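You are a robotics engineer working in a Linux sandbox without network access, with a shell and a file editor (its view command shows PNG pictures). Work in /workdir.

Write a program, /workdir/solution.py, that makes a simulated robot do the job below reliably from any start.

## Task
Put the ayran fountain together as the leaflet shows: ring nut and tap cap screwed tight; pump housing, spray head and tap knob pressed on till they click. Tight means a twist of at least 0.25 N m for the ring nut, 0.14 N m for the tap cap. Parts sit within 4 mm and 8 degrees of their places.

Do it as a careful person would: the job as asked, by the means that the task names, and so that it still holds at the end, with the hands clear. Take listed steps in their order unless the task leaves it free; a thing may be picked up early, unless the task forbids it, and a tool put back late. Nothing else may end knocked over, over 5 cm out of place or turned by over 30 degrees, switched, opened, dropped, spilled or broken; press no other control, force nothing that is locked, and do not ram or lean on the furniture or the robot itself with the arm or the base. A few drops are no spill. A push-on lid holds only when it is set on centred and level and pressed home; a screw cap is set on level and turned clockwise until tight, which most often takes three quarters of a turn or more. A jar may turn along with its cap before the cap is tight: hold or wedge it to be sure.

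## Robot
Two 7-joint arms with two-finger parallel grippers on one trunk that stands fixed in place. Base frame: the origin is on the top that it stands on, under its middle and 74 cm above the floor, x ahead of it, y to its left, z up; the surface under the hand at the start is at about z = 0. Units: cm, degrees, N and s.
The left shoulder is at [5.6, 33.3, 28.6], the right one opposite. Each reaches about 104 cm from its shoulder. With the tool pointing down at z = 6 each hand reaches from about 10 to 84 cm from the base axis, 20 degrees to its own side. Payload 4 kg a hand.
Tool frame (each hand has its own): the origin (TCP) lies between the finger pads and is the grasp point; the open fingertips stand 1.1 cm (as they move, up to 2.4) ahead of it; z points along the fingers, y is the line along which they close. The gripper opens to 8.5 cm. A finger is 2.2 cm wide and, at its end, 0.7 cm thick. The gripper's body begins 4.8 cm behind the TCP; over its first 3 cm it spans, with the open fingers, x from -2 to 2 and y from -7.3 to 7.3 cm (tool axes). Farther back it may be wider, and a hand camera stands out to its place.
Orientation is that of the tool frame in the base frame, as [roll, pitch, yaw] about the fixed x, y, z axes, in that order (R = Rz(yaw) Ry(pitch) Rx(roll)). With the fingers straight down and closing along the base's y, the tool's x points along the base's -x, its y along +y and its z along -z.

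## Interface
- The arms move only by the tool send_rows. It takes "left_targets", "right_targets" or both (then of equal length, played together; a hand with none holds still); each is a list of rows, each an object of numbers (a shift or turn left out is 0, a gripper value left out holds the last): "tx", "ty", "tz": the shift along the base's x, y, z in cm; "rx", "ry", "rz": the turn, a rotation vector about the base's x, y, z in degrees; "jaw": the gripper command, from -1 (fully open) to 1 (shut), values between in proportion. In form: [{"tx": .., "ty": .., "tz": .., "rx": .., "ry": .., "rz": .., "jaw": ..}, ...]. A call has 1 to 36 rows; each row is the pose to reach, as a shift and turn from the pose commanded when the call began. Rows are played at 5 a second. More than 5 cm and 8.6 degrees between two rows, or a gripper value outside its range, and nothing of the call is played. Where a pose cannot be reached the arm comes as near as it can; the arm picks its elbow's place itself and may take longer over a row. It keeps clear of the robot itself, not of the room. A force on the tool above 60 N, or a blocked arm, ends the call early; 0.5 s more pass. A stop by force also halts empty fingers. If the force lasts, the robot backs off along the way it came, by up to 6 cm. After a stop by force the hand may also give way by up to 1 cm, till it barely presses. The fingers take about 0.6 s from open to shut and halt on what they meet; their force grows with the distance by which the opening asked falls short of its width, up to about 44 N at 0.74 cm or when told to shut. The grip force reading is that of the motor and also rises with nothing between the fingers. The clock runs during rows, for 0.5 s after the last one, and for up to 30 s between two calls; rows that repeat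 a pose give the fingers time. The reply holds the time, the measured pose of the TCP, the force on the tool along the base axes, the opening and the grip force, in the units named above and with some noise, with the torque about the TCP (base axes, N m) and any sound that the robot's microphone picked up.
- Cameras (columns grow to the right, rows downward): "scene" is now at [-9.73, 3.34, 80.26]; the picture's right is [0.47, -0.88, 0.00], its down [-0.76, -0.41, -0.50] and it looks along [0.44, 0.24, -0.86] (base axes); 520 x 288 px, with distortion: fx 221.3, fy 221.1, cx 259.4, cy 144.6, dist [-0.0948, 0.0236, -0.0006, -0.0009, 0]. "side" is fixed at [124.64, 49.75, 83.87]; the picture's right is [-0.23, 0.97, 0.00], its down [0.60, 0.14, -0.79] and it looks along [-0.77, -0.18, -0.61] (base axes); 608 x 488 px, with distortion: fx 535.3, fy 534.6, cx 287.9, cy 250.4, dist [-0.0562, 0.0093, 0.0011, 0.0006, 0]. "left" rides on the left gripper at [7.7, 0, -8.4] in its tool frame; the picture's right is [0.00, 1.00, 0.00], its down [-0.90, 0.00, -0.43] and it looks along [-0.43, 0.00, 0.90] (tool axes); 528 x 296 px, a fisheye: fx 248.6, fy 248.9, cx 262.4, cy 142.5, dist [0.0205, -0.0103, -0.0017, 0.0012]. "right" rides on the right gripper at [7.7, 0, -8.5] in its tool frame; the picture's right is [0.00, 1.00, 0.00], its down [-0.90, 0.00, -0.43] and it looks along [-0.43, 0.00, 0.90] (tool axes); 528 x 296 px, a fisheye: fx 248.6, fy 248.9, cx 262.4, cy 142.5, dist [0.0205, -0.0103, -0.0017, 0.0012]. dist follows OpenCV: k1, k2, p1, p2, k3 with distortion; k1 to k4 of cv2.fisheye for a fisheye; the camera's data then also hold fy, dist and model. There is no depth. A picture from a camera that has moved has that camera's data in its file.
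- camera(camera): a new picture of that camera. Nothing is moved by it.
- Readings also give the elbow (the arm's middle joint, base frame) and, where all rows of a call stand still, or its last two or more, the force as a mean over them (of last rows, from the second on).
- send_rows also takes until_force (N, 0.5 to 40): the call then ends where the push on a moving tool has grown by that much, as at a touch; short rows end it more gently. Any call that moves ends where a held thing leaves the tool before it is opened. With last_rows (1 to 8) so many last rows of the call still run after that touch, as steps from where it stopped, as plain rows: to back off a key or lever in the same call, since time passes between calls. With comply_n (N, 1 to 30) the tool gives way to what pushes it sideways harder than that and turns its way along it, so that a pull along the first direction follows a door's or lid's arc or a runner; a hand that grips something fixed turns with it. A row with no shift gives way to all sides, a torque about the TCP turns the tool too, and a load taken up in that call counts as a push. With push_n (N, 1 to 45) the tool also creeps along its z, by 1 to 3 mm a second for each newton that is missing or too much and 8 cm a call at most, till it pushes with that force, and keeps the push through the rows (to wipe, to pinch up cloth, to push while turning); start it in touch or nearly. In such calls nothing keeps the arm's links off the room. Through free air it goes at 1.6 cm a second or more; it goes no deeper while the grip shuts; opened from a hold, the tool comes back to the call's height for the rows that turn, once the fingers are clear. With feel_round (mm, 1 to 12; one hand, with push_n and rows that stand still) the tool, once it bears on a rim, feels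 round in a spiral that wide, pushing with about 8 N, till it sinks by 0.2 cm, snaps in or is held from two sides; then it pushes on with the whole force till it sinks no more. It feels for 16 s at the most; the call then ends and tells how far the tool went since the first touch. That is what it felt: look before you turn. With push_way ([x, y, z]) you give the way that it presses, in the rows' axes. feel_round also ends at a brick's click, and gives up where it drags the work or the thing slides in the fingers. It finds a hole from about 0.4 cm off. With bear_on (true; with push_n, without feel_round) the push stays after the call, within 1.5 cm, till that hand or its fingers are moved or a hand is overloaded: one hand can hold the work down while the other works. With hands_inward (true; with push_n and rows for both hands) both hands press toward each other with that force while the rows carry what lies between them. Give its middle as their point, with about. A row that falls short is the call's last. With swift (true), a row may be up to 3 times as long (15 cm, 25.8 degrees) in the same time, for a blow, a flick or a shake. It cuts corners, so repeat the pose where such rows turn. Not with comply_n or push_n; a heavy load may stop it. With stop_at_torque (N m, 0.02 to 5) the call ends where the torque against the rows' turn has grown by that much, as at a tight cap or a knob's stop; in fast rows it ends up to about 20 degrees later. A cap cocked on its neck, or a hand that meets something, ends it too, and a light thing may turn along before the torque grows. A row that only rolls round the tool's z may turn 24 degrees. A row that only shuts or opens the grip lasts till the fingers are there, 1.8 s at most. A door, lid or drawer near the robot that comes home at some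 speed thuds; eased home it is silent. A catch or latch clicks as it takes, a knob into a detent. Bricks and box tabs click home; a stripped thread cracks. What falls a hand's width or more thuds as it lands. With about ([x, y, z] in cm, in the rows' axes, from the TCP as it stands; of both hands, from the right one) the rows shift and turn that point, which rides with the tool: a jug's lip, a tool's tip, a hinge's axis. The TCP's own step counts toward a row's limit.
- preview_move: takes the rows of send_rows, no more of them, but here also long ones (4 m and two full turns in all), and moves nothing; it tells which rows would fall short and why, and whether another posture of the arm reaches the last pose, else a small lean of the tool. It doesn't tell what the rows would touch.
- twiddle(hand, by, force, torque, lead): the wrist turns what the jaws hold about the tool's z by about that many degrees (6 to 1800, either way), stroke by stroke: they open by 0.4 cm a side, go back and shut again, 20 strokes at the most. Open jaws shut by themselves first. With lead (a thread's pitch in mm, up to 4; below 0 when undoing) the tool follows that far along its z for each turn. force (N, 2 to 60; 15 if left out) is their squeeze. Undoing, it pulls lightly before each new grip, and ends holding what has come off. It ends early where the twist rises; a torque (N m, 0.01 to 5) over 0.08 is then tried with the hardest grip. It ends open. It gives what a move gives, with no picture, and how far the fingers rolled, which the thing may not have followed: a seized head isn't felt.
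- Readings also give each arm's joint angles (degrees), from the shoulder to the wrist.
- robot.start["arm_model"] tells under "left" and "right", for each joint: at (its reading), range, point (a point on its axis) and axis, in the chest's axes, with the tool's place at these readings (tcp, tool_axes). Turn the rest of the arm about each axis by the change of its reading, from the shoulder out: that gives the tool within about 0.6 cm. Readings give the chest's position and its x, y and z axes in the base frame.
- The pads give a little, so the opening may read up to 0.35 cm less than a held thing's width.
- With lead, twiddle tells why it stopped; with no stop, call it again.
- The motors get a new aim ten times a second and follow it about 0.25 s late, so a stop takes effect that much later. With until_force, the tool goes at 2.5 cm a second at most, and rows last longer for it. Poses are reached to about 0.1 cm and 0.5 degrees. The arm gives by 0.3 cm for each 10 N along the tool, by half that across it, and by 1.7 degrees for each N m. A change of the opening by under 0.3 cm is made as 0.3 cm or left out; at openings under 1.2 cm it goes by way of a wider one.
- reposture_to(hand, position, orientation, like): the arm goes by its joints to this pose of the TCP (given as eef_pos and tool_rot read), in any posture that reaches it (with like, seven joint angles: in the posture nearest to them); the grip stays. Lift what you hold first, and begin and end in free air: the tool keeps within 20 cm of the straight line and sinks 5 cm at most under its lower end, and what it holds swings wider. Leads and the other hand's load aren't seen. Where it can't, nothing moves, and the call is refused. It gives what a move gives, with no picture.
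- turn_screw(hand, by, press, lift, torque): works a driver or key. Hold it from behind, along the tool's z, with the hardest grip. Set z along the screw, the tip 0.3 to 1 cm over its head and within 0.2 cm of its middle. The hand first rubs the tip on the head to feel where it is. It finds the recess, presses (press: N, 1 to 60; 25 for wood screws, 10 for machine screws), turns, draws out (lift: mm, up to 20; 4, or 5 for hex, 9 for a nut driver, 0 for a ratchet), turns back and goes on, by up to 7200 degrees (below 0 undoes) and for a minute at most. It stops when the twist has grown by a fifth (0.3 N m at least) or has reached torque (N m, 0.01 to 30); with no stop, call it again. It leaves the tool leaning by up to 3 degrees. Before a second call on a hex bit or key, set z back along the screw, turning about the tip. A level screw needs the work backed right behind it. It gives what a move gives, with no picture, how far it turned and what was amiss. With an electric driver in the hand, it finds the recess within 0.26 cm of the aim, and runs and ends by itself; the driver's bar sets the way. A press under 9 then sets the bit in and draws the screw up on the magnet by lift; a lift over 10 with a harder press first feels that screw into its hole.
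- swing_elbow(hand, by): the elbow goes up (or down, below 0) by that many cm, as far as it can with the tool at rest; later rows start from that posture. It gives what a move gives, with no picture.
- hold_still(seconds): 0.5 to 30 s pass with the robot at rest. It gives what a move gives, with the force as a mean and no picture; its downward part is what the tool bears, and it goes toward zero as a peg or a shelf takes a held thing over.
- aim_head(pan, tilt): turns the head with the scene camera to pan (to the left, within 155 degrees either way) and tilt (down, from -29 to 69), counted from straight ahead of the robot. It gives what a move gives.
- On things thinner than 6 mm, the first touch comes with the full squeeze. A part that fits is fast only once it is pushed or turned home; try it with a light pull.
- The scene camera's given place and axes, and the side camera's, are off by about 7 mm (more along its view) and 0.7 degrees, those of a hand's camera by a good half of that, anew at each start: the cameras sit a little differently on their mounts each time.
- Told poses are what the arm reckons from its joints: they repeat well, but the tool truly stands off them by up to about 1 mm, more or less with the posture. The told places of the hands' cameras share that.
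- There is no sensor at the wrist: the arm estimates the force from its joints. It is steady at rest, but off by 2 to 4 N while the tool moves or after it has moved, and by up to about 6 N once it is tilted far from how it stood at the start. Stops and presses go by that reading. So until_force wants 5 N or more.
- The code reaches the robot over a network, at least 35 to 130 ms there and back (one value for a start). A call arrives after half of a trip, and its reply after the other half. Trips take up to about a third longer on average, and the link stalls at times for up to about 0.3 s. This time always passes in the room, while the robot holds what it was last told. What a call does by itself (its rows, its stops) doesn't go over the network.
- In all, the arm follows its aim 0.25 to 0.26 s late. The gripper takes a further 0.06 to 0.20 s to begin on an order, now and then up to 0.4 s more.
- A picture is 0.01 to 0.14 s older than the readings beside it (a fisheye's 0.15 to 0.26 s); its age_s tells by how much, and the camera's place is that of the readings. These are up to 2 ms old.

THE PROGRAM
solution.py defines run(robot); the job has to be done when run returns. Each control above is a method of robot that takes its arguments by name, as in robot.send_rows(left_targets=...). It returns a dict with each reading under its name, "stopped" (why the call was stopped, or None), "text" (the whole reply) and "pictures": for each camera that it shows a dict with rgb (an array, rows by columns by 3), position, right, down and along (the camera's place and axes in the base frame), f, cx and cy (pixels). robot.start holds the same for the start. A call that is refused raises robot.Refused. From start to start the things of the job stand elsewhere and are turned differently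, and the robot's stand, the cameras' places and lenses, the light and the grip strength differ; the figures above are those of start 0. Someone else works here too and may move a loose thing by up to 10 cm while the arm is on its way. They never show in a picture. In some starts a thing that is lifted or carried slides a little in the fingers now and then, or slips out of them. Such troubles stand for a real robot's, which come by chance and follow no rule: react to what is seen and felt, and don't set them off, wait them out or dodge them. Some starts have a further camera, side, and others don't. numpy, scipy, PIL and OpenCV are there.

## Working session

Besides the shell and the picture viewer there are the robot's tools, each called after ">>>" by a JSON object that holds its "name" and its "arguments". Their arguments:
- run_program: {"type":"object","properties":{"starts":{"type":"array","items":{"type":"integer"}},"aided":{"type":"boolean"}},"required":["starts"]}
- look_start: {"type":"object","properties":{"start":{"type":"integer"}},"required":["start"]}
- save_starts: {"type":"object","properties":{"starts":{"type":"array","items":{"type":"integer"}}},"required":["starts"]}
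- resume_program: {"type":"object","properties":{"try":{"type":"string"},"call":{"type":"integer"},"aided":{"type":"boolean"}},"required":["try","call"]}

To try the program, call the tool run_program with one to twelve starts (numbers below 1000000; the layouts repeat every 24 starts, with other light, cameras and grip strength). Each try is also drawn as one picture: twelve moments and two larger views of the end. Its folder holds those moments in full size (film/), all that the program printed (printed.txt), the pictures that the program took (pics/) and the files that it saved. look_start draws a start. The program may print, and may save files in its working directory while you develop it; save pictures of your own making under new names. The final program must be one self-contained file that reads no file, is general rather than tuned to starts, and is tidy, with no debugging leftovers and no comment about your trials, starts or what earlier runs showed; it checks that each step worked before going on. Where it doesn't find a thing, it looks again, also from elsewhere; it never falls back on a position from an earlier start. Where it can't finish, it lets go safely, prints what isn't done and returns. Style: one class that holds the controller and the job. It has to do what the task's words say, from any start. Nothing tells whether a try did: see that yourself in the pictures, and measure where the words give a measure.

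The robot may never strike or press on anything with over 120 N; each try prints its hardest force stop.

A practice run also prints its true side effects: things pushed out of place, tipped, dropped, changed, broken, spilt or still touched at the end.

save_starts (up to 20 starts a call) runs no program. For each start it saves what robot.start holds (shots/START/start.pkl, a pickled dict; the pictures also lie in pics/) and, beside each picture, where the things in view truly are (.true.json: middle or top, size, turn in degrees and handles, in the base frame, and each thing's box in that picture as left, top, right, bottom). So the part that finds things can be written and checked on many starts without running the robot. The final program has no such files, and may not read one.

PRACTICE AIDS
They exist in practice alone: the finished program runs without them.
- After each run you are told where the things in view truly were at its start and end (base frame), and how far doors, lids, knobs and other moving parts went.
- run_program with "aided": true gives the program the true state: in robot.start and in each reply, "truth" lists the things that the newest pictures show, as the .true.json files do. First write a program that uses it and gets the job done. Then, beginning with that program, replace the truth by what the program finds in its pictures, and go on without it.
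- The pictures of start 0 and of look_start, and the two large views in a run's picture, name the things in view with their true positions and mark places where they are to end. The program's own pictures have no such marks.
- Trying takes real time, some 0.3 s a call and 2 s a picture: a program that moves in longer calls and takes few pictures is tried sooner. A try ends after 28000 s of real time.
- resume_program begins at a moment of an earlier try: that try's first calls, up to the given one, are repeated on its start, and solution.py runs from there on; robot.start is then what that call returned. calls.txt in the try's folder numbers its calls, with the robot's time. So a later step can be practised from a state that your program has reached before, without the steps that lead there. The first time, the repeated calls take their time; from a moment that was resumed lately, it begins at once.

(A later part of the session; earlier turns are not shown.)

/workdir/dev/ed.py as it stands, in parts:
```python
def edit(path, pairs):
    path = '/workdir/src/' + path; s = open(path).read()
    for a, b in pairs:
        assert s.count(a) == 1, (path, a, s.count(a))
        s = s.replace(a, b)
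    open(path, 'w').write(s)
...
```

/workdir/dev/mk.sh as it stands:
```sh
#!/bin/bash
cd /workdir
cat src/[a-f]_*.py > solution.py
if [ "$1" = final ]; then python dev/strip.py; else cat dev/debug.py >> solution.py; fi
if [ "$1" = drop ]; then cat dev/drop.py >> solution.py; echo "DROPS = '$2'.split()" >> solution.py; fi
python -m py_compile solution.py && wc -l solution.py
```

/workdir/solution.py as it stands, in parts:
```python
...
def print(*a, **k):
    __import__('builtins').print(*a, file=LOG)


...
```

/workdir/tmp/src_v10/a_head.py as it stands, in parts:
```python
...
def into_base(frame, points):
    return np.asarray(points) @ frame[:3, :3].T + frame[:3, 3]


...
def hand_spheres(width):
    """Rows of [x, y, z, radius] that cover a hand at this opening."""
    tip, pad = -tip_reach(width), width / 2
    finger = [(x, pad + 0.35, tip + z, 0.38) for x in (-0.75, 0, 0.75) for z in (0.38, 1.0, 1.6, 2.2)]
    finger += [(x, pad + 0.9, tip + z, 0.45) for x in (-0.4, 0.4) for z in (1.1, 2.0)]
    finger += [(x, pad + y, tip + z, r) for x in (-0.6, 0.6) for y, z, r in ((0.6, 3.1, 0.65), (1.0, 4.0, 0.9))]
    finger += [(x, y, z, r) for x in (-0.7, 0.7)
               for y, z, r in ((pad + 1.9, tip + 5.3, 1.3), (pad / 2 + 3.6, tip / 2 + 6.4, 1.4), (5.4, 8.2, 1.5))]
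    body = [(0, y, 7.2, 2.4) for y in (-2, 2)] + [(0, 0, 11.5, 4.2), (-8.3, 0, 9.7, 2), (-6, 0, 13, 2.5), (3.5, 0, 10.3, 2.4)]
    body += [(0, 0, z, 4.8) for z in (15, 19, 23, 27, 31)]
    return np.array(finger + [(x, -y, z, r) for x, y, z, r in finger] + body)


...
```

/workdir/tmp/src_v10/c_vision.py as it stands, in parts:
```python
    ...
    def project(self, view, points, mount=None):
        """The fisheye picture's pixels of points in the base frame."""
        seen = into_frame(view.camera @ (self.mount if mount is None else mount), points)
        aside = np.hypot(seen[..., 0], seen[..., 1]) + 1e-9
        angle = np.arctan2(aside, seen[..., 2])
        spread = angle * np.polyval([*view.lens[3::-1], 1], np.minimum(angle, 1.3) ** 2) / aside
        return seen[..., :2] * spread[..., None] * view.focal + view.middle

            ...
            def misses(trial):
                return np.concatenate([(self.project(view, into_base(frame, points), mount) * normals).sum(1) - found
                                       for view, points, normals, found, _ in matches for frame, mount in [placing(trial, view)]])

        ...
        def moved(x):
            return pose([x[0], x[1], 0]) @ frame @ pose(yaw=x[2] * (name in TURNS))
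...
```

```bash
cd /workdir && cat dev/off.py | head -20; sed -n 290,563p src/f_job.py
```

```text
import sys, glob, pickle, time, importlib
import numpy as np, cv2
np.set_printoptions(suppress=True, linewidth=160)
import os
def build(extra=()):
    parts = ['a_head', 'b_class', 'c_vision', 'd_find', 'e_motion', 'f_job']
    src = ''
    for p in parts:
        f = f'/workdir/src/{p}.py'
        if os.path.exists(f): src += open(f).read()
    return src
exec(compile(build(), 'built', 'exec'))
NAMES = {'fountain': 'ayran fountain', 'tray': 'drip tray', 'grid': 'drip grid', 'gasket': 'basin gasket', 'basin': 'copper basin', 'impeller': 'impeller', 'riser': 'riser tube', 'dish': 'froth dish', 'piston': 'tap piston', 'nut': 'ring nut', 'housing': 'pump housing', 'head': 'spray head', 'cap': 'tap cap', 'knob': 'tap knob', 'block': 'drying block'}
def true_pose(T, n):
    t = T.get(NAMES[n])
    if t is None: return None
    f = t['yaw'] - 90 if n != 'block' else t['yaw'] - 90
    c = np.array([*t['centre'][:2], t['foot_top_z'][0]]) - heading(f) * {'fountain': 4.5, 'basin': 2.7}.get(n, 0)
    return pose(c, f)
class Fake:
        return places[rooms >= min(4 if name in RODS else 1.5, rooms.max())]

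    def effort(self, name, grip, hands):
        """How hard it is to take a fallen part, or to leave it, at each pose of the hand; endless where it can't be done."""
        spheres, costs = np.vstack([hand_spheres(grip.opening), hand_spheres(grip.width)]), np.full(len(hands), np.inf)
        able = (hands[:, 2, 2] > 0.4) & (tip_height(hands, grip.opening, grip.width) > 0) & (strain(hands, 'left') < 10)
        if able.any():
            costs[able] = sum(self.awkwardness(pose(rise * UP) @ hands[able], spheres, skip=(name,), backs=backs)
                              for rise, backs in ((0, (0, 3, 8)), (3, (0, 6))))
        return costs

    def plan_righting(self, name, may_shift):
        """The easiest way to get a fallen part nearer to upright: the grip, its turn, the hand's pose in its frame, and its new pose.

        With may_shift it may instead be laid down at a handier place, as a rod has to be that leans on something.
        """
        lying, rests, takes = self.things[name], rests_of(name), []
        tilt, level = round(tilt_of(lying)), np.degrees(np.arctan2(lying[2, 1], lying[2, 0]))
        turns = pose(yaw=(0, 180) if name in TURNS else level + np.arange(0, 360, 15))
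        if name in RODS:
            aims = [0] if tilt < 30 else [0] * (tilt == rests[1]) + [rests[1]] * (may_shift or tilt != rests[1])
        else:
            aims = [aim for aim in (20, *rests) if -15 < tilt - aim < 112 and (may_shift or aim < max(tilt - 25, 21))]
        for aim in aims:
            places = self.free_places(name, aim)
            later = aim / 15 + np.linalg.norm(places[:, :2, 3] - lying[:2, 3], axis=1) / 100 + ramp(places[:, 0, 3], 35, 50)
            if aim > 20:
                later += np.min([self.effort(name, grip, places @ hold) for grip, hold in righting_holds(name, aim, max(aim - 90, 0), (9,))
                                 if grip.height > 4 or name not in RODS], 0)
            for grip, hold in righting_holds(name, tilt, aim):
                costs = self.effort(name, grip, lying @ turns @ hold) + abs(grip.lean - 5) / 20 + self.dice.random() / 2
                if costs.min() < 12:
                    takes.append((costs.min() + later.min(), grip, turns[costs.argmin()], hold, places, later - later.min()))
        best, best_cost = None, 50
        for cost, grip, turn, hold, places, later in sorted(takes, key=lambda take: take[0]):
            if cost > best_cost - 1:
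                break
            some = np.argsort(later + strain(places @ hold, 'left'))[:40]
            costs = cost + later[some] + self.effort(name, grip, places[some] @ hold)
            if costs.min() < best_cost:
                best, best_cost = (grip, turn, hold, places[some[costs.argmin()]]), costs.min()
        self.note('righting', name, tilt, 'cost', round(best_cost, 1), 'least', len(takes) and round(min(take[0] for take in takes), 1), best and (round(tilt_of(best[3])), best[0].height, best[0].lean, self.effort(name, best[0], (lying @ best[1] @ best[2])[None]).round(1), stance(lying @ best[1] @ best[2], 'left').round(), stance(best[3] @ best[2], 'left').round()))
        return best

    def nudge(self, name):
        """Pushes a part out of a spot that is too tight for the fingers, with their shut tips, and tells whether it could."""
        frame, spheres = self.things[name], hand_spheres(0)
        body = into_base(frame, skin(name))

        def stroke(rows):  # rows of [the fingertips' stance, the way that they push]
            return pose(rows[:, :3], *rows[:, 3:6].T) @ pose(tip_reach(0) * UP), 5 * heading(rows[:, 6])

        def own_gap(hands):
            return (gap(SHAPES[name], into_frame(frame, spread_over(hands, spheres[:, :3]))) - spheres[:, 3]).min(1)

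        def cost(rows):
            hands, shifts = stroke(rows)
            faults = [0.25 - tip_height(hands, 0, 0), 0.6 + own_gap(pose(shifts / 3) @ hands),
                      *(0.15 - own_gap(hands @ pose(back * UP)) for back in (0, 1.5, 4))]
            costs = 200 * np.maximum(faults, 0).sum(0)
            for share, softness in ((0, 0.3), (0.5, 0.5), (1, 1.5)):
                rooms = self.room(body + (0.2 + 0.5 * share) * shifts[:, None], (name,)).min(1)
                costs += 20 * np.exp(-rooms / softness) + self.awkwardness(pose(share * shifts) @ hands, spheres, skip=(name,), backs=(0, 5))
            return costs
        ways = self.dice.uniform(0, 360, 1500)
        rows = np.c_[self.dice.choice(body, len(ways)) - 1.5 * heading(ways), self.dice.normal(0, (360, 15, 15), (len(ways), 3)), ways]
        least, row = self.breed(cost, rows, (1, 1, 0.5, 30, 12, 12, 20), (1, 0.8, 0.6, 0.5, 0.4, 0.3, 0.2, 0.1, 0.1))
        self.note('nudge', name, least.round(1), row.round(1))
        if least > 80:
            return False
        (hand,), (shift,) = stroke(row[None])
        self.travel(hand @ pose(6 * UP), width=0)
        if not self.glide(hand, 0.5, touch=8):
            self.glide(pose(shift) @ hand, 0.4, touch=10)
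        self.glide(self.hand() @ pose(6 * UP), 1.0, touch=15)
        return True

    def move(self, name, grip, turn, hold, place):
        """Takes a fallen part and leaves it in a new pose."""
        self.things[name] = self.things[name] @ turn
        self.travel(self.things[name] @ hold @ pose(6 * UP), width=grip.opening)
        self.pick(name, grip, hold)
        self.hover(pose(3 * UP) @ place)
        self.lower(place, 1.0)
        self.let_go(place)

    def set_right(self, name):
        """Stands a part up if it has fallen over, by up to a quarter turn for each grip."""
        for count in range(6):
            if tilt_of(self.things[name]) < 1:
                return
            plan = self.plan_righting(name, count < 3)
            if plan:
                self.move(name, *plan)
            elif not self.nudge(name):
                raise RuntimeError('there is no room for the fingers where it lies')
            self.find_again(name)
        raise RuntimeError('it would not stay upright')

    # ------------------------------------------------------------------ the basin

    def handle_holds(self, frames, side, handles):
        """How hard it is for a hand to hold the basin at these poses by these handles, either way round, and those holds."""
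        grip = GRIPS['basin']
        holds = np.concatenate([pose((0, SIDES[handle] * grip.aside, grip.height + tip_reach(grip.width)), [-90, 90]) for handle in handles])
        costs = [self.awkwardness(frames @ hold, self.bulk(grip.opening), side, ('basin',), (0, 5)) for hold in holds]
        return np.transpose(costs) + 0.5 * np.arange(len(holds)), holds

    def grip_basin(self, sides, goal):
        """Grips the basin with both hands or with one, in the way that is easiest here and at the goal."""
        basin, goals = self.things['basin'], {}
        for side in sides:
            costs, holds = self.handle_holds(np.array([basin, goal]), side, [side] if len(sides) == 2 else SIDES)
            goals[side] = basin @ holds[costs.sum(0).argmin()]
            self.travel(goals[side] @ pose(5 * UP), side, GRIPS['basin'].opening)
        self.close_on('basin', GRIPS['basin'], goals)

    def handier_place(self):
        """A pose near the basin's own at which both arms reach its handles much better, if there is one."""
        moves = np.array(list(product((0, 3, 6, -3), (0, 3, 6, -3, -6), (0, 15, 30, -15, -30))))
        frames = self.things['basin'] @ pose(moves * [1, 1, 0], moves[:, 2])
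        costs = sum(self.handle_holds(frames, side, [side])[0].min(1) for side in SIDES)
        costs += np.exp(-self.gaps(frames, self.bulk(0, 'basin', np.eye(4))[len(hand_spheres(0)):], ('basin',)).min(1) / 0.5) * 20
        costs += np.linalg.norm(moves * [1, 1, 0.2], axis=1) / 2
        self.note('handier', moves[costs.argmin()], costs[0].round(1), costs.min().round(1))
        return frames[costs.argmin()] if costs.min() < costs[0] - 1 else None

    def take_basin(self):
        """Picks the basin up with both hands, after the left has drawn it to where the right can reach it."""
        for _ in range(4):
            views = self.tour(self.things['basin'] @ pose([(3, 4, 20), (3, -4, 20), (0, 0, 22)], [-270, -90, -180]))
            seen = self.sighted('basin', self.things['basin'], views)
            if seen is None:
                self.find_again('basin')
                continue
            self.things['basin'] = seen
            handier = self.handier_place()
            if handier is None:
                break
            self.grip_basin(['left'], handier)
            self.carry(handier, 0.5)
            self.let_go(handier)
        else:
            raise RuntimeError('it would not stay in sight and reach')
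        self.grip_basin(SIDES, self.seat('basin') @ pose(STEPS['basin'].rest * UP))
        self.carry(seen @ pose(2 * UP), 0.5)
        self.note('lifted', 'basin')
        return np.eye(4)

    # ------------------------------------------------------------------ making a part fast

    def over(self, name, height, width, turn=0):
        """The easiest pose of an upright hand, turned by about that much, with its fingertips that high over a part's foot."""
        yaws = np.arange(0, 360, 15)
        hands = pose(self.things[name][:3, 3] + (height + tip_reach(width)) * UP, yaws)
        costs = self.awkwardness(hands, self.bulk(width), skip=(name,), backs=(0, 5))
        turns = abs((yaws - angles(self.hand())[0] + 180) % 360 - 180)
        return hands[(costs + abs(turns - turn) / 200).argmin()]

    def screw(self, name):
        """Turns a part clockwise till it is tight."""
        grip, (twist, squeeze, lead) = GRIPS[name], SCREWS[name]
        goal = self.over(name, grip.height, grip.width)
        self.travel(goal @ pose(4 * UP), width=grip.width + 0.8)
        if self.glide(goal, 0.4, touch=8):
            raise RuntimeError('the fingers met something on their way to it')
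        for _ in range(6):
            reply = self.call('twiddle', hand='left', by=720, force=squeeze, torque=twist, lead=lead)
            self.note('twiddle', name, reply['stopped'], reply.get('fingers rolled'), reply.get('strokes'), self.here().round(2))
            if 'torque asked for' in (reply['stopped'] or ''):
                break
            self.glide(pose((*goal[:2, 3], self.hand()[2, 3]), angles(self.hand())[0]))
        else:
            raise RuntimeError('it did not get tight')
        self.glide(self.hand() @ pose(4 * UP), 1.0)

    def press(self, name):
        """Presses a part home with the fingertips, each push harder and across the last, and feels that it is there."""
        step = STEPS[name]
        for count, force in enumerate(CLICK_PUSHES if name in CLICKS else PUSHES):
            goal = self.over(name, step.felt, step.apart, 90 if count else 0)
            self.travel(goal @ pose(2.5 * UP), width=step.apart)
            deep = pose((step.home - self.things[name][2, 3] - 2.0) * UP) @ goal
            for push in (7, force):
                self.glide(deep, 0.2, touch=push)
                height = self.hand()[2, 3] - tip_reach(self.now['left_width']) - step.felt
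                self.note('pressed', name, push, round(height - step.home, 2), self.heard, self.now['left_width'])
                if height < step.home + 0.2 and self.clicked(name):
                    break
            self.glide(goal @ pose(2.5 * UP), 1.0, width=step.apart + 0.8)
            if height < step.home + 0.2 and self.clicked(name):
                return
        raise RuntimeError('it would not go home')

    def clicked(self, name):
        """Whether a part that has to click has done so, and has not sprung off since."""
        return name not in CLICKS or self.heard.rfind('snap') > self.heard.rfind('pop')

    def confirm(self, name):
        """Sees that a part stands in its place."""
        step = STEPS[name]
        expected = self.seat(name) @ pose(step.home * UP)
        self.things[name] = expected
        if name == 'basin':
            views = self.tour(expected @ pose([(3, 0, 15), (12, 0, 12)], [-90, -180]))
        elif name in TURNS:
            views = [self.look_from(self.hand() @ pose(4 * UP))]
        else:
            top = max(solid.z1 for solid in SHAPES[name])
            views = [self.look_from(self.over(name, max(top, step.entry - step.home) + 3, 4), 4)]
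        seen = self.sighted(name, expected, views, roam=0.5)
        if seen is None or apart(seen, expected) > 0.5:
            raise RuntimeError('it does not stand in its place')
        self.things[name] = seen

    # ------------------------------------------------------------------ the job

    def free_hands(self):
        """Sets down what the hands hold, where it came from, and draws them back empty."""
        held = self.held
        if held and all(self.grips(held.grip, side) for side in held.goals):
            self.hover(pose(4 * UP) @ held.origin)
            self.lower(held.origin, 1.0)
            self.let_go(held.origin)
        elif held:
            self.things[held.name], self.held = pose(self.load()[:3, 3] * [1, 1, 0], angles(self.load())[0]), None
            for side in sorted(held.goals, key=lambda side: self.grips(held.grip, side)):
                if self.grips(held.grip, side):
                    self.glide(pose((self.hand(side) - held.goals[side])[2, 3] * UP) @ held.goals[side], 1.0, side)
                    self.glide(held.goals[side], 0.4, side, touch=20)
                self.open_and_rise(held.grip.opening, [side])
        else:
            for side in SIDES:
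                if self.hand(side)[2, 3] < 36:
                    self.open_and_rise(max(self.now[f'{side}_width'], 0) + 0.8, [side])

    def fit_part(self, name):
        """Does one step of the leaflet."""
        unsure, self.unsure, self.hindmost = self.unsure, False, self.homes[:, 0].min()
        if (unsure or name == 'basin') and not all(map(self.fountain_stays, self.overlook([(*self.things['fountain'][:2, 3], -180)]))):
            self.find_again(self.landmark())
        if name not in self.placed and (unsure or name not in self.things) and not self.found_on_seat(name):
            self.find_again(name)
        if name not in self.placed:
            self.put(name, self.take_basin() if name == 'basin' else self.take(name))
        if name in SCREWS:
            self.screw(name)
        if STEPS[name].felt:
            self.press(name)
        self.confirm(name)

    def persist(self, step, *arguments):
        """Does a step, afresh each time that something goes wrong, and tells whether it got done."""
        for attempt in range(ATTEMPTS):
            try:
                if attempt:
                    self.free_hands()
                step(*arguments)
                return True
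            except (RuntimeError, self.robot.Refused) as trouble:
                self.say(': '.join([*arguments, str(trouble)]))
                self.unsure = True
        return False

    def say(self, words):
        print(words)

    def run(self):
        left = list(STEPS)
        if self.persist(self.survey):
            while left and self.persist(self.fit_part, left[0]):
                left.pop(0)
        self.persist(self.free_hands)
        print('Not done: ' + ', '.join(left) if left else 'The fountain is put together.')
```

```bash
cd /workdir && (cd dev && OMP_NUM_THREADS=1 python dry.py 0 1 2 3 4 5 6 7 > ../tmp/dry_old.txt 2>&1 &) ; sleep 8; sed -i 's/(-8.3, 0, 9.7, 2), (-6, 0, 13, 2.5), (3.5/(-8.3, 0, 9.7, 2), (-6, 0, 13, 3.6), (3.5/' src/a_head.py && grep -n "(-6, 0, 13" src/a_head.py && cd dev && OMP_NUM_THREADS=1 python dry.py 0 1 2 3 4 5 6 7 > ../tmp/dry_new.txt 2>&1; sleep 5; diff <(sed 's/cpu [0-9]*//' ../tmp/dry_old.txt) <(sed 's/cpu [0-9]*//' ../tmp/dry_new.txt); echo; cat ../tmp/dry_new.txt
```

```text
174:    body = [(0, y, 7.2, 2.4) for y in (-2, 2)] + [(0, 0, 11.5, 4.2), (-8.3, 0, 9.7, 2), (-6, 0, 13, 3.6), (3.5, 0, 10.3, 2.4)]

layout 0
    plan impeller [ 6.4  9.9  7.6  7.5 10.1] [0. 0. 0.]
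    housing travel left [  25.2   26.5   23.9 -195.     0.     0. ] cost 39 gap 0.7
The fountain is put together.
  time 558 calls 257 cpu 12 views 8 6
layout 1
    plan impeller [ 6.4  9.9  7.6  7.4 10.1] [0. 0. 0.]
    housing travel left [  24.2   25.4   23.9 -210.     0.     0. ] cost 39 gap 0.7
The fountain is put together.
  time 553 calls 253 cpu 11 views 8 6
layout 2
    plan impeller [ 6.4  9.9  7.5  7.4 10.1] [0. 0. 0.]
    housing travel left [  27.    25.1   23.9 -195.     0.     0. ] cost 39 gap 0.7
The fountain is put together.
  time 565 calls 260 cpu 12 views 8 6
layout 3
    plan impeller [ 6.4  9.9  7.5  7.4 10.1] [0. 0. 0.]
    housing travel left [  29.9   27.8   23.9 -195.     0.     0. ] cost 39 gap 0.7
The fountain is put together.
  time 551 calls 253 cpu 10 views 8 6
layout 4
    plan impeller [ 6.4  9.9  7.5  7.4 10. ] [0. 0. 0.]
    housing travel left [  33.2   25.2   23.9 -195.     0.     0. ] cost 39 gap 0.7
The fountain is put together.
  time 561 calls 259 cpu 16 views 8 6
layout 5
    plan impeller [ 6.4  9.9  7.6  7.4 10.1] [0. 0. 0.]
    housing travel left [  25.    25.7   23.9 -195.     0.     0. ] cost 39 gap 0.7
The fountain is put together.
  time 551 calls 252 cpu 15 views 8 6
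layout 6
    handier [ 6  0 15] 14.8 4.0
    plan nut [13.8 11.1  7.4 16.8  5.5] [ 0. -8.  0.]
    plan impeller [201.1   9.9  20.2   9.3  22. ] [  0. -12.   0.]
    housing travel left [  26.4    2.8   23.9 -240.     0.     0. ] cost 43 gap 0.7
The fountain is put together.
  time 598 calls 288 cpu 14 views 8 6
layout 7
    plan impeller [ 6.8  9.9  7.6  7.5 10.1] [0. 0. 0.]
    housing travel left [  23.1   27.4   23.9 -210.     0.     0. ] cost 39 gap 0.7
The fountain is put together.
  time 558 calls 255 cpu 11 views 8 6
```

```bash
cd /workdir && cp src/a_head.py tmp/src_v10/ && dev/mk.sh final && grep -n "note\|say(\|print\|open(\|pickle\|truth\|import" solution.py; python - <<'E'
import ast
src=open('/workdir/solution.py').read(); t=ast.parse(src)
# unused locals
for f in ast.walk(t):
    if isinstance(f,ast.FunctionDef):
        st={n.id for n in ast.walk(f) if isinstance(n,ast.Name) and isinstance(n.ctx,ast.Store)}
        ld={n.id for n in ast.walk(f) if isinstance(n,ast.Name) and isinstance(n.ctx,ast.Load)}
        ar={a.arg for a in f.args.args}
        u=(st|ar)-ld-{'_','self'}
        if u: print('unused in',f.name,u)
names={n.id for n in ast.walk(t) if isinstance(n,ast.Name) and isinstance(n.ctx,ast.Load)}|{n.attr for n in ast.walk(t) if isinstance(n,ast.Attribute)}
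for n in ast.walk(t):
    if isinstance(n,ast.FunctionDef) and n.name not in names: print('unused function',n.name)
for n in t.body:
    if isinstance(n,ast.Assign):
        for x in ast.walk(n):
            if isinstance(x,ast.Name) and isinstance(x.ctx,ast.Store) and x.id not in names: print('unused const',x.id)
    if isinstance(n,(ast.Import,ast.ImportFrom)):
        for a in n.names:
            if (a.asname or a.name) not in names: print('unused import',a.name)
print(max(map(len,src.splitlines())))
E
```

```text
1449 solution.py
7:from collections import namedtuple
8:from functools import cache
9:from itertools import chain, islice, product
10:from types import SimpleNamespace
12:import cv2
13:import numpy as np
14:from scipy.optimize import least_squares
15:from scipy.spatial.transform import Rotation
966:        """Looks closely at what may be a thing, tells whether it is that, and if so notes how it stands or lies."""
1435:                print(': '.join([*arguments, str(trouble)]))
1445:        print('Not done: ' + ', '.join(left) if left else 'The fountain is put together.')
unused in placing {'view'}
unused in placing {'view'}
unused function __init__
150
```

```bash
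cd /workdir && cat src/c_vision.py src/d_find.py
```

```text
    # ------------------------------------------------------------------ pictures

    def view_of(self, picture, hand, width):
        view = SimpleNamespace(hand=hand, camera=np.eye(4), lens=picture['dist'],
                               focal=np.array([picture['f'], picture['fy']]), middle=np.array([picture['cx'], picture['cy']]))
        view.camera[:3] = np.transpose([picture['right'], picture['down'], picture['along'], picture['position']])
        rgb = cv2.GaussianBlur(picture['rgb'].astype(np.float32), (0, 0), 0.5) + 8
        view.light = np.log(rgb)
        level = cv2.GaussianBlur(rgb.mean(2, keepdims=True), (0, 0), 5)[..., None] + 8
        dx, dy = (cv2.Sobel(rgb, cv2.CV_32F, *order, scale=1 / 8) / level for order in ((1, 0), (0, 1)))
        view.slopes = np.dstack([(dx * dx).mean(2), (dx * dy).mean(2), (dy * dy).mean(2)])
        rows, columns = np.indices(view.light.shape[:2])
        view.free = (np.hypot(columns - view.middle[0], rows - view.middle[1]) < 255).astype(np.float32)
        view.free[[0, 1, -2, -1]] = 0
        spheres = hand_spheres(width)
        spheres = spheres[spheres[:, 2] < 6]
        centres = into_base(hand, spheres[:, :3])
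        sizes = view.focal[0] * spheres[:, 3] / np.linalg.norm(centres - self.eye(view), axis=1)
        for pixel, size in zip(self.project(view, centres), sizes):
            cv2.circle(view.free, tuple(int(p) for p in pixel), int(size) + 3, 0, -1)
        return view

    def eye(self, view):
        return (view.camera @ self.mount)[:3, 3]

    def project(self, view, points, mount=None):
        """The fisheye picture's pixels of points in the base frame."""
        seen = into_frame(view.camera @ (self.mount if mount is None else mount), points)
        aside = np.hypot(seen[..., 0], seen[..., 1]) + 1e-9
        angle = np.arctan2(aside, seen[..., 2])
        spread = angle * np.polyval([*view.lens[3::-1], 1], np.minimum(angle, 1.3) ** 2) / aside
        return seen[..., :2] * spread[..., None] * view.focal + view.middle

    def in_sight(self, view, name, points):
        """Which points of a thing lie in a view, clear of the fingers and of the other things."""
        keep = sample(view.free, self.project(view, points)[None])[0] > 0.9 if len(points) else np.zeros(0, bool)
        for other, place in [*self.things.items(), *([(self.held.name, view.hand @ self.held.grasp)] if self.held else [])]:
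            if other == name or not keep.any():
                continue
            shown, eye = into_frame(place, points[keep]), into_frame(place, self.eye(view))
            middle, steps = shown.mean(0), np.arange(0.1, min(np.linalg.norm(eye - shown, axis=1).min(), 32), 0.3)
            sight = middle + np.outer(steps, eye - middle) / np.linalg.norm(eye - middle)
            near = gap(SHAPES[other], sight) < np.linalg.norm(shown - middle, axis=1).max()
            if near.any():
                keep[keep] = unhidden(SHAPES[other], shown, eye, steps[near])
        return keep

    def edges_in(self, view, name, frame, solids=None):
        """A thing's edges that a view should show: points in its own frame, pixels, and normals in the picture."""
        eye = into_frame(frame, self.eye(view))
        solids = solids or SHAPES[name]
        edges = outline(solids, eye, np.linalg.norm(eye - solids[-1].z1 * UP) / 70)
        points = into_base(frame, edges[:, :3])
        pixels = self.project(view, points)
        keep = self.in_sight(view, name, points)
        along = self.project(view, into_base(frame, edges[:, :3] + 0.01 * edges[:, 3:])) - pixels
        normals = along[:, ::-1] * [1, -1] / (np.linalg.norm(along, axis=1, keepdims=True) + 1e-9)
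        return edges[keep, :3], pixels[keep], normals[keep]

    @staticmethod
    def contrast(view, pixels, normals):
        """How strongly the picture changes along the normals, and across them."""
        xx, xy, yy = np.moveaxis(sample(view.slopes, pixels), -1, 0)
        x, y = normals[..., 0], normals[..., 1]
        along = np.maximum(xx * x * x + 2 * xy * x * y + yy * y * y, 0)
        return np.sqrt(along), np.sqrt(np.maximum(xx + yy - along, 0))

    def best_shift(self, view, pixels, normals, roam):
        """The shift, of up to roam pixels, that lays expected edges best on the picture's, and how well."""
        steps = np.linspace(-roam, roam, 2 * min(int(roam), 12) + 1)
        shifts = np.stack(np.meshgrid(steps, steps), -1).reshape(-1, 2)
        along, across = self.contrast(view, pixels[:, None] + shifts, normals[:, None])
        clear = np.maximum(along - across - 0.006, 0)
        scores = (clear / (clear + 0.04)).sum(0) / (len(pixels) + 10) * (1 - 0.1 * (shifts ** 2).sum(1) / roam ** 2)
        return shifts[scores.argmax()], scores.max()

    def nearest_edges(self, view, pixels, normals, reach):
        """For each expected edge point, how far along its normal the picture has an edge, and how clearly."""
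        offsets = np.arange(-reach - 1, reach + 1.1, 0.5)
        along, across = self.contrast(view, pixels[:, None] + normals[:, None] * offsets[:, None], normals[:, None])
        before, here, after = along[:, :-2], along[:, 1:-1], along[:, 2:]
        clear = np.maximum(here - across[:, 1:-1] - 0.006, 0)
        peaks = ((here >= before) & (here > after)) * clear / (clear + 0.025)
        best = np.arange(len(pixels)), (peaks * np.exp(-0.5 * (offsets[1:-1] / reach) ** 2)).argmax(1)
        nudge = (before - after)[best] / np.minimum((before - 2 * here + after)[best], -1e-9) / 4
        return offsets[1:-1][best[1]] + np.clip(nudge, -0.5, 0.5), peaks[best]

    def fit(self, name, views, placing, slack, roam=0.0, solids=None):
        """Lays a thing's edges on those in the views, which may be off by roam cm at first.

        placing(x, view) gives the thing's pose and the camera's mount for the unknowns x, which are expected
        to lie within slack of 0. Returns x and the share of the thing's edges that the views bear out.
        """
        x, slack, support = np.zeros(len(slack)), np.array(slack, float), 0.0
        for reach in (3.0, 2.5, 1.5, 1.5):
            matches = []
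            for view in views:
                frame, mount = placing(x, view)
                points, _, normals = self.edges_in(view, name, frame, solids)
                if len(points) < 8:
                    continue
                pixels = self.project(view, into_base(frame, points), mount)
                if roam:
                    scale = view.focal[0] / np.linalg.norm(self.eye(view) - into_base(frame, points.mean(0)))
                    pixels += self.best_shift(view, pixels, normals, roam * scale)[0]
                offsets, weights = self.nearest_edges(view, pixels, normals, reach)
                matches.append((view, points, normals, (pixels * normals).sum(1) + offsets, weights))
            if not matches:
                return x, 0.0

            def misses(trial):
                return np.concatenate([(self.project(view, into_base(frame, points), mount) * normals).sum(1) - found
                                       for view, points, normals, found, _ in matches for frame, mount in [placing(trial, view)]])

            weights = np.concatenate([match[-1] for match in matches])
            x = least_squares(lambda trial: np.r_[misses(trial) * weights, 0.3 * trial / slack], x, x_scale=slack,
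                              loss='soft_l1' if roam else 'cauchy', f_scale=reach / 4, max_nfev=10).x
            support, roam = np.mean(ramp(weights, 0.1, 0.4) * ramp(abs(misses(x)), 1.6, 0.8)), 0.0
        return x, support

    def settle(self, name, frame, views, roam=1.0, solids=None):
        """Where, near this pose and at its height, a thing stands in the views, and how well they bear it out."""
        def moved(x):
            return pose([x[0], x[1], 0]) @ frame @ pose(yaw=x[2] * (name in TURNS))
        x, support = self.fit(name, views, lambda x, view: (moved(x), self.mount), (2, 2, 10), roam, solids)
        return moved(x), support

    def calibrate(self, views):
        """Finds how the camera sits on the hand, and the fountain's place, from views all round the fountain."""
        fountain, mount = self.things['fountain'], self.mount

        def placing(x, view=None):
            return fountain @ pose([x[0], x[1], 0], x[2]), mount @ pose(x[3:6], *x[6:])
        x, support = self.fit('fountain', views, placing, (2, 2, 5, 0.5, 0.5, 0.5, 0.5, 0.5, 0.5), roam=1.6)
        self.things['fountain'], self.mount = placing(x)
        return support

    # ------------------------------------------------------------------ finding things

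    def learn_table_colour(self, views):
        points = TABLE[40:-50:5, 45:-55:5]
        lights = np.vstack([sample(view.light, pixels)[sample(view.free, pixels) > 0.9]
                            for view in views for pixels in [self.project(view, points)]])
        self.table = np.median(lights, 0)

    def likeness(self, view, colour):
        """How much each pixel looks like a colour, from 0 to 1."""
        light = view.light - self.table
        value, red, yellow = light.max(2), light[..., 0] - light[..., 1], light[..., 1] - light[..., 2]
        chroma = np.hypot(red, yellow)
        if colour in HUES:
            hue, leeway = HUES[colour]
            off = abs((np.degrees(np.arctan2(yellow, red)) - hue + 180) % 360 - 180)
            return ramp(chroma, 0.15, 0.33) * ramp(off, leeway + 6, leeway)
        if colour == 'striped':
            busy = cv2.blur(np.sqrt(view.slopes[..., 0] + view.slopes[..., 2]), (3, 3))
            return ramp(chroma, 0.3, 0.15) * ramp(cv2.morphologyEx(busy, cv2.MORPH_OPEN, np.ones((9, 9))), 0.012, 0.04)
        if colour == 'shiny':
            disc = cv2.getStructuringElement(cv2.MORPH_ELLIPSE, (int(2.8 * view.focal[0] / self.eye(view)[2]) | 1,) * 2)
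            bright, warm = (cv2.morphologyEx(image, cv2.MORPH_TOPHAT, disc) for image in (light.mean(2), cv2.blur(red + yellow, (3, 3))))
            return ramp(chroma, 0.35, 0.2) * np.maximum(ramp(bright, 0.05, 0.3), ramp(warm, 0.04, 0.16))
        return ramp(chroma, 0.35, 0.2) * (ramp(value, 0.2, 0.55) if colour == 'white' else ramp(value, 0.15, -0.6))

    def ground(self, points):
        """Where things let go at these points come down: on the table, on the fountain's top or in the basin."""
        radius, level = DECKS[self.landmark()]
        on_deck = np.linalg.norm((points - self.things['fountain'][:3, 3])[..., :2], axis=-1, keepdims=True) < radius
        return points * [1, 1, 0] + on_deck * level * UP

    def near_leaflet(self, points):
        """How likely it is, from 0 to 1, that what seems to lie at these points is only drawn on the leaflet."""
        return ramp(gap(LEAFLET, points * [1, 1, 0] + [-self.hindmost, 0, 10]), 0, -9)

    def spots(self, name, views, lost):
        """Places at a thing's level that have its colour and size, the likeliest first, with their scores."""
        blot = BLOTS[name]
        places = self.ground(TABLE) if lost and name in FALLS else TABLE + (STEPS[name].home if name in self.placed else 0) * UP
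        reach = int((blot.outer + 1.2) / CELL)
        radius = CELL * np.hypot(*np.mgrid[-reach:reach + 1, -reach:reach + 1])
        inside = (radius >= blot.hole) & (radius <= blot.inner)
        around = (radius < blot.hole - 0.4) | ((radius >= blot.outer) & (radius <= blot.outer + 1.2))
        total, weight = 0.0, 0.0
        for view in views:
            points = places + blot.height * UP
            pixels, rays = self.project(view, points), self.eye(view) - points
            free = sample(view.free, pixels)
            match = sample(self.likeness(view, blot.colour), pixels) * free
            (seen_in, seen_around), (hits_in, hits_around) = (
                [cv2.filter2D(image, -1, mask / mask.sum()) for mask in (inside, around)] for image in (free, match))
            worth = (seen_in > 0.6) * (seen_around > 0.3) * (rays[..., 2] / np.linalg.norm(rays, axis=-1)) ** 6
            total += worth * (hits_in / (seen_in + 0.02) - hits_around / (seen_around + 0.02))
            weight += worth
        scores = total / (weight + 0.02)
        scores *= 1 - 0.8 * self.near_leaflet(TABLE)
        peaks = np.argwhere((scores == cv2.dilate(scores, np.ones((9, 9)))) & (scores > 0.12))
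        return sorted(((places[row, column], scores[row, column]) for row, column in peaks), key=lambda spot: -spot[1])

    def best_views(self, name, frame, views, count):
        """The views that show most of a thing, and from near."""
        def worth(view):
            ray = self.eye(view) - frame[:3, 3]
            edges = outline(SHAPES[name], into_frame(frame, self.eye(view)), np.linalg.norm(ray) / 70)
            return len(self.edges_in(view, name, frame)[0]) / (len(edges) + 1) * (ray[2] / np.linalg.norm(ray)) ** 2
        rated = sorted(((worth(view), index) for index, view in enumerate(views)), reverse=True)
        return [views[index] for rating, index in rated[:count] if rating > 0.2]

    def match(self, name, frame, views, roam, solids=None):
        """How well a thing's edges lie on those in the views, if it may be off this pose by roam cm."""
        return sum(self.best_shift(view, pixels, normals, roam * view.focal[0] / np.linalg.norm(self.eye(view) - frame[:3, 3]))[1]
                   for view in views for _, pixels, normals in [self.edges_in(view, name, frame, solids)] if len(pixels)) / len(views)

    def lie(self, name, spot, views, tilts, loose=False):
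        """The pose near a spot, at any turn and one of these tilts, that the views bear out best, and how well.

        With loose the thing may also be on top of another, or lean on it at about such a tilt.
        """
        roam, column = 2.5 if name in RODS else 1.0, np.linspace(spot, spot + 4 * UP, 41)
        floors = [spot, *column[self.room(column, self.group(name)) < 0.01][-1:]] if loose else [spot]
        starts, fits = [], []
        for floor, tilt in product(floors, tilts):
            frames = pose(floor, np.arange(0, *(TURNS.get(name, (1, 1)) if tilt % 180 == 0 else (360, 20)))) @ resting(name, tilt)
            matches = np.array([self.match(name, frame, views[:2], roam) for frame in frames])
            peaks = np.flatnonzero(matches >= np.maximum(np.roll(matches, 1), np.roll(matches, -1)))
            peaks = peaks[np.argsort(-matches[peaks])[:4 if name == 'fountain' else 2]]
            starts += zip(matches[peaks], frames[peaks])
            fits += [self.refine(name, frame, views, roam, False) for frame in frames[peaks] if tilt in rests_of(name)]
        if loose and name not in RODS:
            level = [fit[1] for fit in fits]
            for _, start in sorted(starts, key=lambda start: -start[0])[:8]:
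                evidence, frame, support = self.refine(name, start, views, roam, True)
                fits.append((evidence, next((other for other in level if alike(name, frame, other)), frame), support))
        self.note('      lie', [(round(tilt_of(fit[1])), round(float(middle_of(name, fit[1])[2]), 1), round(float(fit[2]), 2), round(fit[0])) for fit in sorted(fits, key=lambda f: f[0])[:-5:-1]])
        return max(fits, key=lambda fit: fit[0])[1:]

    def refine(self, name, frame, views, roam, leaning):
        """Fits a pose to the views, on its level or leaning any way. Returns the evidence for it, the pose and its support."""
        def moved(x):
            middle = middle_of(name, frame)
            return pose(middle + [x[0], x[1], x[3] if leaning else 0], x[2], *x[4:]) @ pose(-middle) @ frame
        for shift in (roam + 0.5, 0.5, 0.3)[:2 + leaning]:
            x, support = self.fit(name, views, lambda x, view: (moved(x), self.mount), (2, 2, 10, 1, 10, 10)[:3 + 3 * leaning], shift)
            frame = moved(x)
        points, count = into_base(frame, skin(name)), sum(len(self.edges_in(view, name, frame)[0]) for view in views)
        afloat, sunk = min(self.room(points, self.group(name)).min(), points[:, 2].min()), -points[:, 2].min()
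        doubt = 0.03 + 0.4 * max(afloat - 0.3, sunk - 0.2, 0) if leaning else 0
        return (support - doubt - 0.4) * count, frame, support * ramp(count, 0, 70)

    def plausible(self, name, frame, views):
        """Whether a part in this pose is clear of the other things and has its own colour in the views."""
        points = into_base(frame, skin(name))
        tints = [sample(cv2.dilate(self.likeness(view, BLOTS[name].colour), np.ones((5, 5))), self.project(view, points)[None])[0]
                 [self.in_sight(view, name, points)] for view in views]
        return self.room(points, (name,)).min() > -0.5 and np.concatenate([*tints, [0]]).mean() > 0.4

    def breed(self, cost, rows, spread, steps):
        """The least cost, and its row, that comes of varying the best of these rows by ever smaller steps."""
        for step in steps:
            costs = cost(rows)
            best = rows[np.argsort(costs)[:10]]
            rows = np.vstack([best, np.resize(best, (250, len(spread))) + self.dice.normal(0, step, (250, len(spread))) * spread])
        return costs.min(), rows[0]

    def lay(self, name, spot, views):
        """The pose near a spot in which a rod, flat or leaning, best covers a gleam in the views, and how well it does."""
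        length, rest, tilts = top_of(name, np.eye(4)), rests_of(name)[1], np.arange(50, 131)
        levels = [spot[2] + middle_of(name, resting(name, tilt))[2] for tilt in tilts]
        along, aside = np.mgrid[-0.8:length + 1:0.3, -2:2.1:0.2]
        inside = np.any([(along > s.z0) & (along < s.z1) & (abs(aside) < s.r0 - 0.05) for s in SHAPES[name]], 0)
        near = cv2.dilate(inside.astype(np.uint8), np.ones((7, 7))) > 0
        along, aside, inside = along[near, None] - length / 2, aside[near, None], inside[near]
        gleams = [self.likeness(view, 'shiny') * view.free for view in views]

        def axis(rows, places):  # rows of [x, y, yaw, tilt]
            middles = np.c_[rows[:, :2], np.interp(rows[:, 3], tilts, levels)]
            return middles[:, None] + places * pose(yaw=rows[:, 2], pitch=rows[:, 3])[:, None, :3, 2]

        def cover(rows, view):
            points = axis(rows, along)
            across = np.cross(points[:, -1:] - points[:, :1], self.eye(view) - points[:, :1])
            return points + aside * across / np.linalg.norm(across, axis=-1, keepdims=True)

        def misfit(rows):
            rows[:, 3] = np.where(abs(rows[:, 3] - rest) < 2, rest, np.clip(rows[:, 3], tilts[0], tilts[-1]))
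            weights = seen * np.where(inside, 1 / ((seen * inside).sum() + 30), -1 / ((seen * ~inside).sum() + 30))
            covered = sum(sample(gleam, self.project(view, cover(rows, view))) @ weight for view, gleam, weight in zip(views, gleams, weights))
            room = self.room(axis(rows, np.linspace(-length / 2, length / 2, 9)[:, None]), (name,)).min(1)
            return 0.3 * ramp(room, 0.2, -0.3) + (rows[:, 3] != rest) * (0.02 + 0.2 * ramp(room, 1.3, 2.0)) - covered
        seen, spread, fits = np.ones((len(views), len(inside))), (1, 1, 8, 10), []
        rows = self.dice.normal([*spot[:2], 0, rest], [1.5, 1.5, 360, 10], (2500, 4))
        x, y, yaw, tilt = rough = self.breed(misfit, rows, spread, (0.8, 0.6, 0.4, 0.3))[1]
        seen = np.array([self.in_sight(view, name, cover(rough[None], view)[0]) for view in views])
        thick = SHAPES[name][0]
        for back, turn in ((0, 0), (0, 180), (length - thick.z0 - thick.z1, 180)):  # turned about its middle, or its thick part
            rows = [(*([x, y, 0] - back * heading(yaw))[:2], yaw + turn, slope) for slope in (abs(turn - tilt), rest)]
            cost, row = self.breed(misfit, np.array(rows), spread, (0.4, 0.3, 0.2, 0.15, 0.1, 0.06, 0.04))
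            frame = pose((*row[:2], spot[2]), row[2]) @ resting(name, round(row[3]))
            fits.append((self.match(name, frame, views, 0.5, [thick]), cost, frame))
        self.note('      lie', [(round(tilt_of(fit[2])), round(angles(fit[2])[0]), round(float(-fit[1]), 3), round(float(fit[0]), 2)) for fit in fits])
        edges, cost, frame = max(fits, key=lambda fit: fit[0] - fit[1])
        return frame, ramp(edges, 0, 0.14) * ramp(cost, 0, -0.83)

    def search(self, name, views, last=None, tried=()):
        """The poses at which the views seem to show a thing, the likeliest first.

        A lost thing is likelier near the point where it was last, and may have fallen over or onto another.
        Places already tried are left out.
        """
        lost = last is not None
        skip = [*self.group(name), *(other for other in BLOTS if lost and BLOTS[other].colour != BLOTS[name].colour)]
        spots = [(score / (1 + np.linalg.norm((spot - last)[:2]) / 20) if lost else score, spot) for spot, score in self.spots(name, views, lost)
                 if self.room(spot + np.outer((0.5, 1.5, 5), UP), skip).min() > (0.2 if lost else 0.7 * BLOTS[name].inner)
                 and all(np.linalg.norm((spot - place)[:2]) > 1.5 for place in tried)]
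        spots, found = sorted(spots, key=lambda entry: -entry[0])[:10 if lost else 16], []
        for (score, spot), (next_score, _) in zip(spots, [*spots[1:], (0.04 if lost else 0.12, None)]):
            shown = self.best_views(name, pose(spot), views, 3)
            if not shown:
                frame, support = None, 0.0
            elif name in RODS:
                frame, support = self.lay(name, spot, shown)
            else:
                frame, support = self.lie(name, spot, shown, rests_of(name) if lost else (0,))
            self.note('   cand', name, spot[:2].round(1), round(score, 2), round(support, 2))
            if support > (0.2 if lost else 0.35):
                found = sorted([*found, (score * support, frame)], key=lambda entry: entry[0])
            while found and found[-1][0] > next_score:
                yield found.pop()[1]

    def room(self, points, skip=()):
        """The distance from points to the robot's stand or the nearest of the known things."""
        gaps = [gap(SHAPES[name], into_frame(frame, points)) for name, frame in self.things.items() if name not in skip]
        return np.min([gap(ROBOT, points), *gaps], 0)

    def landmark(self):
        """The thing that shows best where the fountain stands."""
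        return 'basin' if 'basin' in self.placed else 'fountain'

    def group(self, name):
        """A thing and all that moves with it."""
        if name == self.landmark():
            return 'fountain', *self.placed
        return name, *(rod for rod in RODS if name == 'block' and rod in self.things and rod not in self.placed)

    def enter(self, name, frame):
        """Notes where a thing is now, with all that moves with it."""
        shift = frame @ np.linalg.inv(self.things.setdefault(name, frame))
        self.things.update({other: shift @ self.things[other] for other in self.group(name)})

    def stock_block(self, views):
        """Places the riser and the piston, which is the white one, in the drying block's holes."""
        holes = self.things['block'] @ HOLES
        stems = holes[:, None, :3, 3] + np.outer(np.linspace(3, 7.5, 10), UP)
        whiteness = sum((sample(self.likeness(view, 'white'), pixels) * sample(view.free, pixels)).mean(1)
                        for view in self.best_views('block', self.things['block'], views, 4) for pixels in [self.project(view, stems)])
        self.note('   whiteness', whiteness)
        for name, hole in zip(RODS, holes[np.argsort(whiteness)]):
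            if name not in self.placed:
                self.things[name] = hole

    def find(self, names, views):
        """Enters those of these things that the views show upright on the table, and returns the others."""
        missing = []
        for name in names:
            frame = self.things.get(name)
            frame = frame if frame is None else self.sighted(name, frame, self.best_views(name, frame, views, 3))
            frame = next(self.search(name, views), None) if frame is None else frame
            if frame is None:
                missing.append(name)
                continue
            self.enter(name, frame)
            if name == 'block':
                self.stock_block(views)
        return missing

    def note(self, *words):
        pass
```

```bash
cd /workdir && grep -n "placing\|lambda x, view" src/*.py && python - <<'E'
import sys; sys.path.insert(0,'dev')
from ed import edit
edit('src/c_vision.py',[
("placing(x, view) gives","placing(x) gives"),
("""            matches = []
            for view in views:
                frame, mount = placing(x, view)
""","""            matches, (frame, mount) = [], placing(x)
            for view in views:
"""),
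("""            def misses(trial):
                return np.concatenate([(self.project(view, into_base(frame, points), mount) * normals).sum(1) - found
                                       for view, points, normals, found, _ in matches for frame, mount in [placing(trial, view)]])
""","""            def misses(trial):
                frame, mount = placing(trial)
                return np.concatenate([(self.project(view, into_base(frame, points), mount) * normals).sum(1) - found
                                       for view, points, normals, found, _ in matches])
"""),
("lambda x, view: (moved(x), self.mount), (2, 2, 10), roam","lambda x: (moved(x), self.mount), (2, 2, 10), roam"),
("def placing(x, view=None):","def placing(x):"),
])
edit('src/d_find.py',[("lambda x, view: (moved","lambda x: (moved")])
edit('src/f_job.py',[("def placing(x, view=None):","def placing(x):")])
E
grep -n "placing\|lambda x, view" src/*.py; diff -r src tmp/src_v10 | head -60; sed -n 20,60p dev/off.py; cat dev/rods.py | head -40
```

```text
src/c_vision.py:88:    def fit(self, name, views, placing, slack, roam=0.0, solids=None):
src/c_vision.py:91:        placing(x, view) gives the thing's pose and the camera's mount for the unknowns x, which are expected
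src/c_vision.py:98:                frame, mount = placing(x, view)
src/c_vision.py:113:                                       for view, points, normals, found, _ in matches for frame, mount in [placing(trial, view)]])
src/c_vision.py:125:        x, support = self.fit(name, views, lambda x, view: (moved(x), self.mount), (2, 2, 10), roam, solids)
src/c_vision.py:132:        def placing(x, view=None):
src/c_vision.py:134:        x, support = self.fit('fountain', views, placing, (2, 2, 5, 0.5, 0.5, 0.5, 0.5, 0.5, 0.5), roam=1.6)
src/c_vision.py:135:        self.things['fountain'], self.mount = placing(x)
src/d_find.py:104:            x, support = self.fit(name, views, lambda x, view: (moved(x), self.mount), (2, 2, 10, 1, 10, 10)[:3 + 3 * leaning], shift)
src/f_job.py:228:        def placing(x, view=None):
src/f_job.py:230:        x, support = self.fit(self.held.name, [view], placing, (1, 1, 1, 10, 10), roam=0.6)
src/f_job.py:235:        self.held.grasp = np.linalg.inv(self.hand()) @ placing(x)[0]
src/c_vision.py:88:    def fit(self, name, views, placing, slack, roam=0.0, solids=None):
src/c_vision.py:91:        placing(x, view) gives the thing's pose and the camera's mount for the unknowns x, which are expected
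src/c_vision.py:98:                frame, mount = placing(x, view)
src/c_vision.py:113:                                       for view, points, normals, found, _ in matches for frame, mount in [placing(trial, view)]])
src/c_vision.py:125:        x, support = self.fit(name, views, lambda x, view: (moved(x), self.mount), (2, 2, 10), roam, solids)
src/c_vision.py:132:        def placing(x, view=None):
src/c_vision.py:134:        x, support = self.fit('fountain', views, placing, (2, 2, 5, 0.5, 0.5, 0.5, 0.5, 0.5, 0.5), roam=1.6)
src/c_vision.py:135:        self.things['fountain'], self.mount = placing(x)
src/d_find.py:104:            x, support = self.fit(name, views, lambda x, view: (moved(x), self.mount), (2, 2, 10, 1, 10, 10)[:3 + 3 * leaning], shift)
src/f_job.py:228:        def placing(x, view=None):
src/f_job.py:230:        x, support = self.fit(self.held.name, [view], placing, (1, 1, 1, 10, 10), roam=0.6)
src/f_job.py:235:        self.held.grasp = np.linalg.inv(self.hand()) @ placing(x)[0]
class Fake:
    start = {}
    class Refused(Exception): pass
def job():
    return FountainJob(Fake())
def mount_of(x):
    m = np.eye(4); m[:3, :3] = Rotation.from_rotvec(x[3:6], degrees=True).as_matrix(); m[:3, 3] = x[:3]; return m
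def load(j, pat):
    o = []
    for f in sorted(glob.glob(f'/workdir/runs/{pat}*.pkl')):
        p = pickle.load(open(f, 'rb'))
        if 'tcp' not in p: continue
        H = pose(p['tcp'], *p['rpy'][::-1]) @ pose(pitch=180)
        if 'mount' in p: j.mount = p['mount']
        v = j.view_of(p, H, p['width']); v.d = p; v.rgb = p['rgb']; v.name = f.split('/')[-1][:-4]; v.run = f.split('/')[-2]; o.append(v)
    return o
def overlay(j, v, n, F, half=None, size=300, gain=1, dots=True, solids=None, centre=None, label=''):
    pts, px, nr = j.edges_in(v, n, F, solids)
    allp = j.project(v, into_base(F, outline(solids or SHAPES[n], into_frame(F, j.eye(v)), 0.3)[:, :3]))
    u = (allp.min(0) + allp.max(0)) / 2 if centre is None else j.project(v, into_base(F, centre))
    half = half or (allp.max(0) - allp.min(0)).max() / 2 + 8
    sc = size / 2 / half; x0, y0 = u - half
    im = cv2.warpAffine(v.rgb[..., ::-1].copy(), np.array([[sc, 0, -x0 * sc], [0, sc, -y0 * sc]]), (size, size), flags=cv2.INTER_CUBIC)
    if gain != 1: im = (255 * (im / 255.) ** (1 / gain)).astype(np.uint8)
    if dots:
        for q in (px - [x0, y0]) * sc: cv2.circle(im, (int(round(q[0] * 4)), int(round(q[1] * 4))), 4, (0, 255, 0), -1, cv2.LINE_AA, 2)
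    cv2.putText(im, label or v.name[1:].replace('_left', ''), (3, 11), 0, 0.38, (0, 255, 255), 1)
    return im
def save(ims, cols, f='/workdir/tmp/m.png'):
    ims = list(ims); H = max(i.shape[0] for i in ims); W = max(i.shape[1] for i in ims)
    ims = [cv2.copyMakeBorder(i, 0, H - i.shape[0], 0, W - i.shape[1], 0) for i in ims]
    while len(ims) % cols: ims.append(np.zeros_like(ims[0]))
    cv2.imwrite(f, np.vstack([np.hstack(ims[r:r + cols]) for r in range(0, len(ims), cols)]))
from off import *
import re
cases=[]
for log in sorted(glob.glob('/workdir/runs/0[3-6]*/log.txt')):
    for l in open(log):
        m=re.search(r'inspected (riser|piston) p(\d+) support ([\d.]+) tilt (\d+) at \[(.*?)\] true \[(.*?)\] (\d+)',l)
        if not m: continue
        n,pn,s,t,a,b,tt=m.groups(); a=np.array(a.split(),float); b=np.array(b.split(','),float)
        if '062_start340' in log and n=='piston' and int(t)==90: b=np.array([55.9,43.1,0.7]); tt=90
        if int(tt)>60 and b[2]<4 and np.linalg.norm((a-b)[:2])<6 and int(t)>50: cases.append((log.split('/')[-2],n,int(pn),a,b,int(tt)))
part=int(sys.argv[1])
cases=[c for c in cases if c[1]=='piston' or c[0]>'039']
for run,n,pn,a,b,tt in cases[part::2]:
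    j=job(); V=[v for k in (pn-2,pn-1,pn) for v in load(j,f'{run}/p{k:03d}_')]
    if len(V)<3 or 'table' not in V[0].d: continue
    V=[v for v in V if v.hand[2,3]<30]
    p=V[0].d; j.things=dict(p['things']); j.table=p['table']; j.placed=p['placed']; j.hindmost=25
    out=[]; j.note=lambda *w: out.append(w[1])
    F,s=j.lay(n,a*[1,1,0],V)
    print(run,n,pn,'was %.1f now %.1f'%(np.linalg.norm((a-b)[:2]),np.linalg.norm((middle_of(n,F)-b)[:2])),'s %.2f'%s,'tilt',round(tilt_of(F)),tt,out[0])Traceback (most recent call last):
  File "<stdin>", line 3, in <module>
  File "/workdir/dev/ed.py", line 2, in edit
    path = '/workdir/src/' + path; s = open(path).read()
                                       ~~~~^^^^^^
FileNotFoundError: [Errno 2] No such file or directory: '/workdir/src/src/c_vision.py'
```

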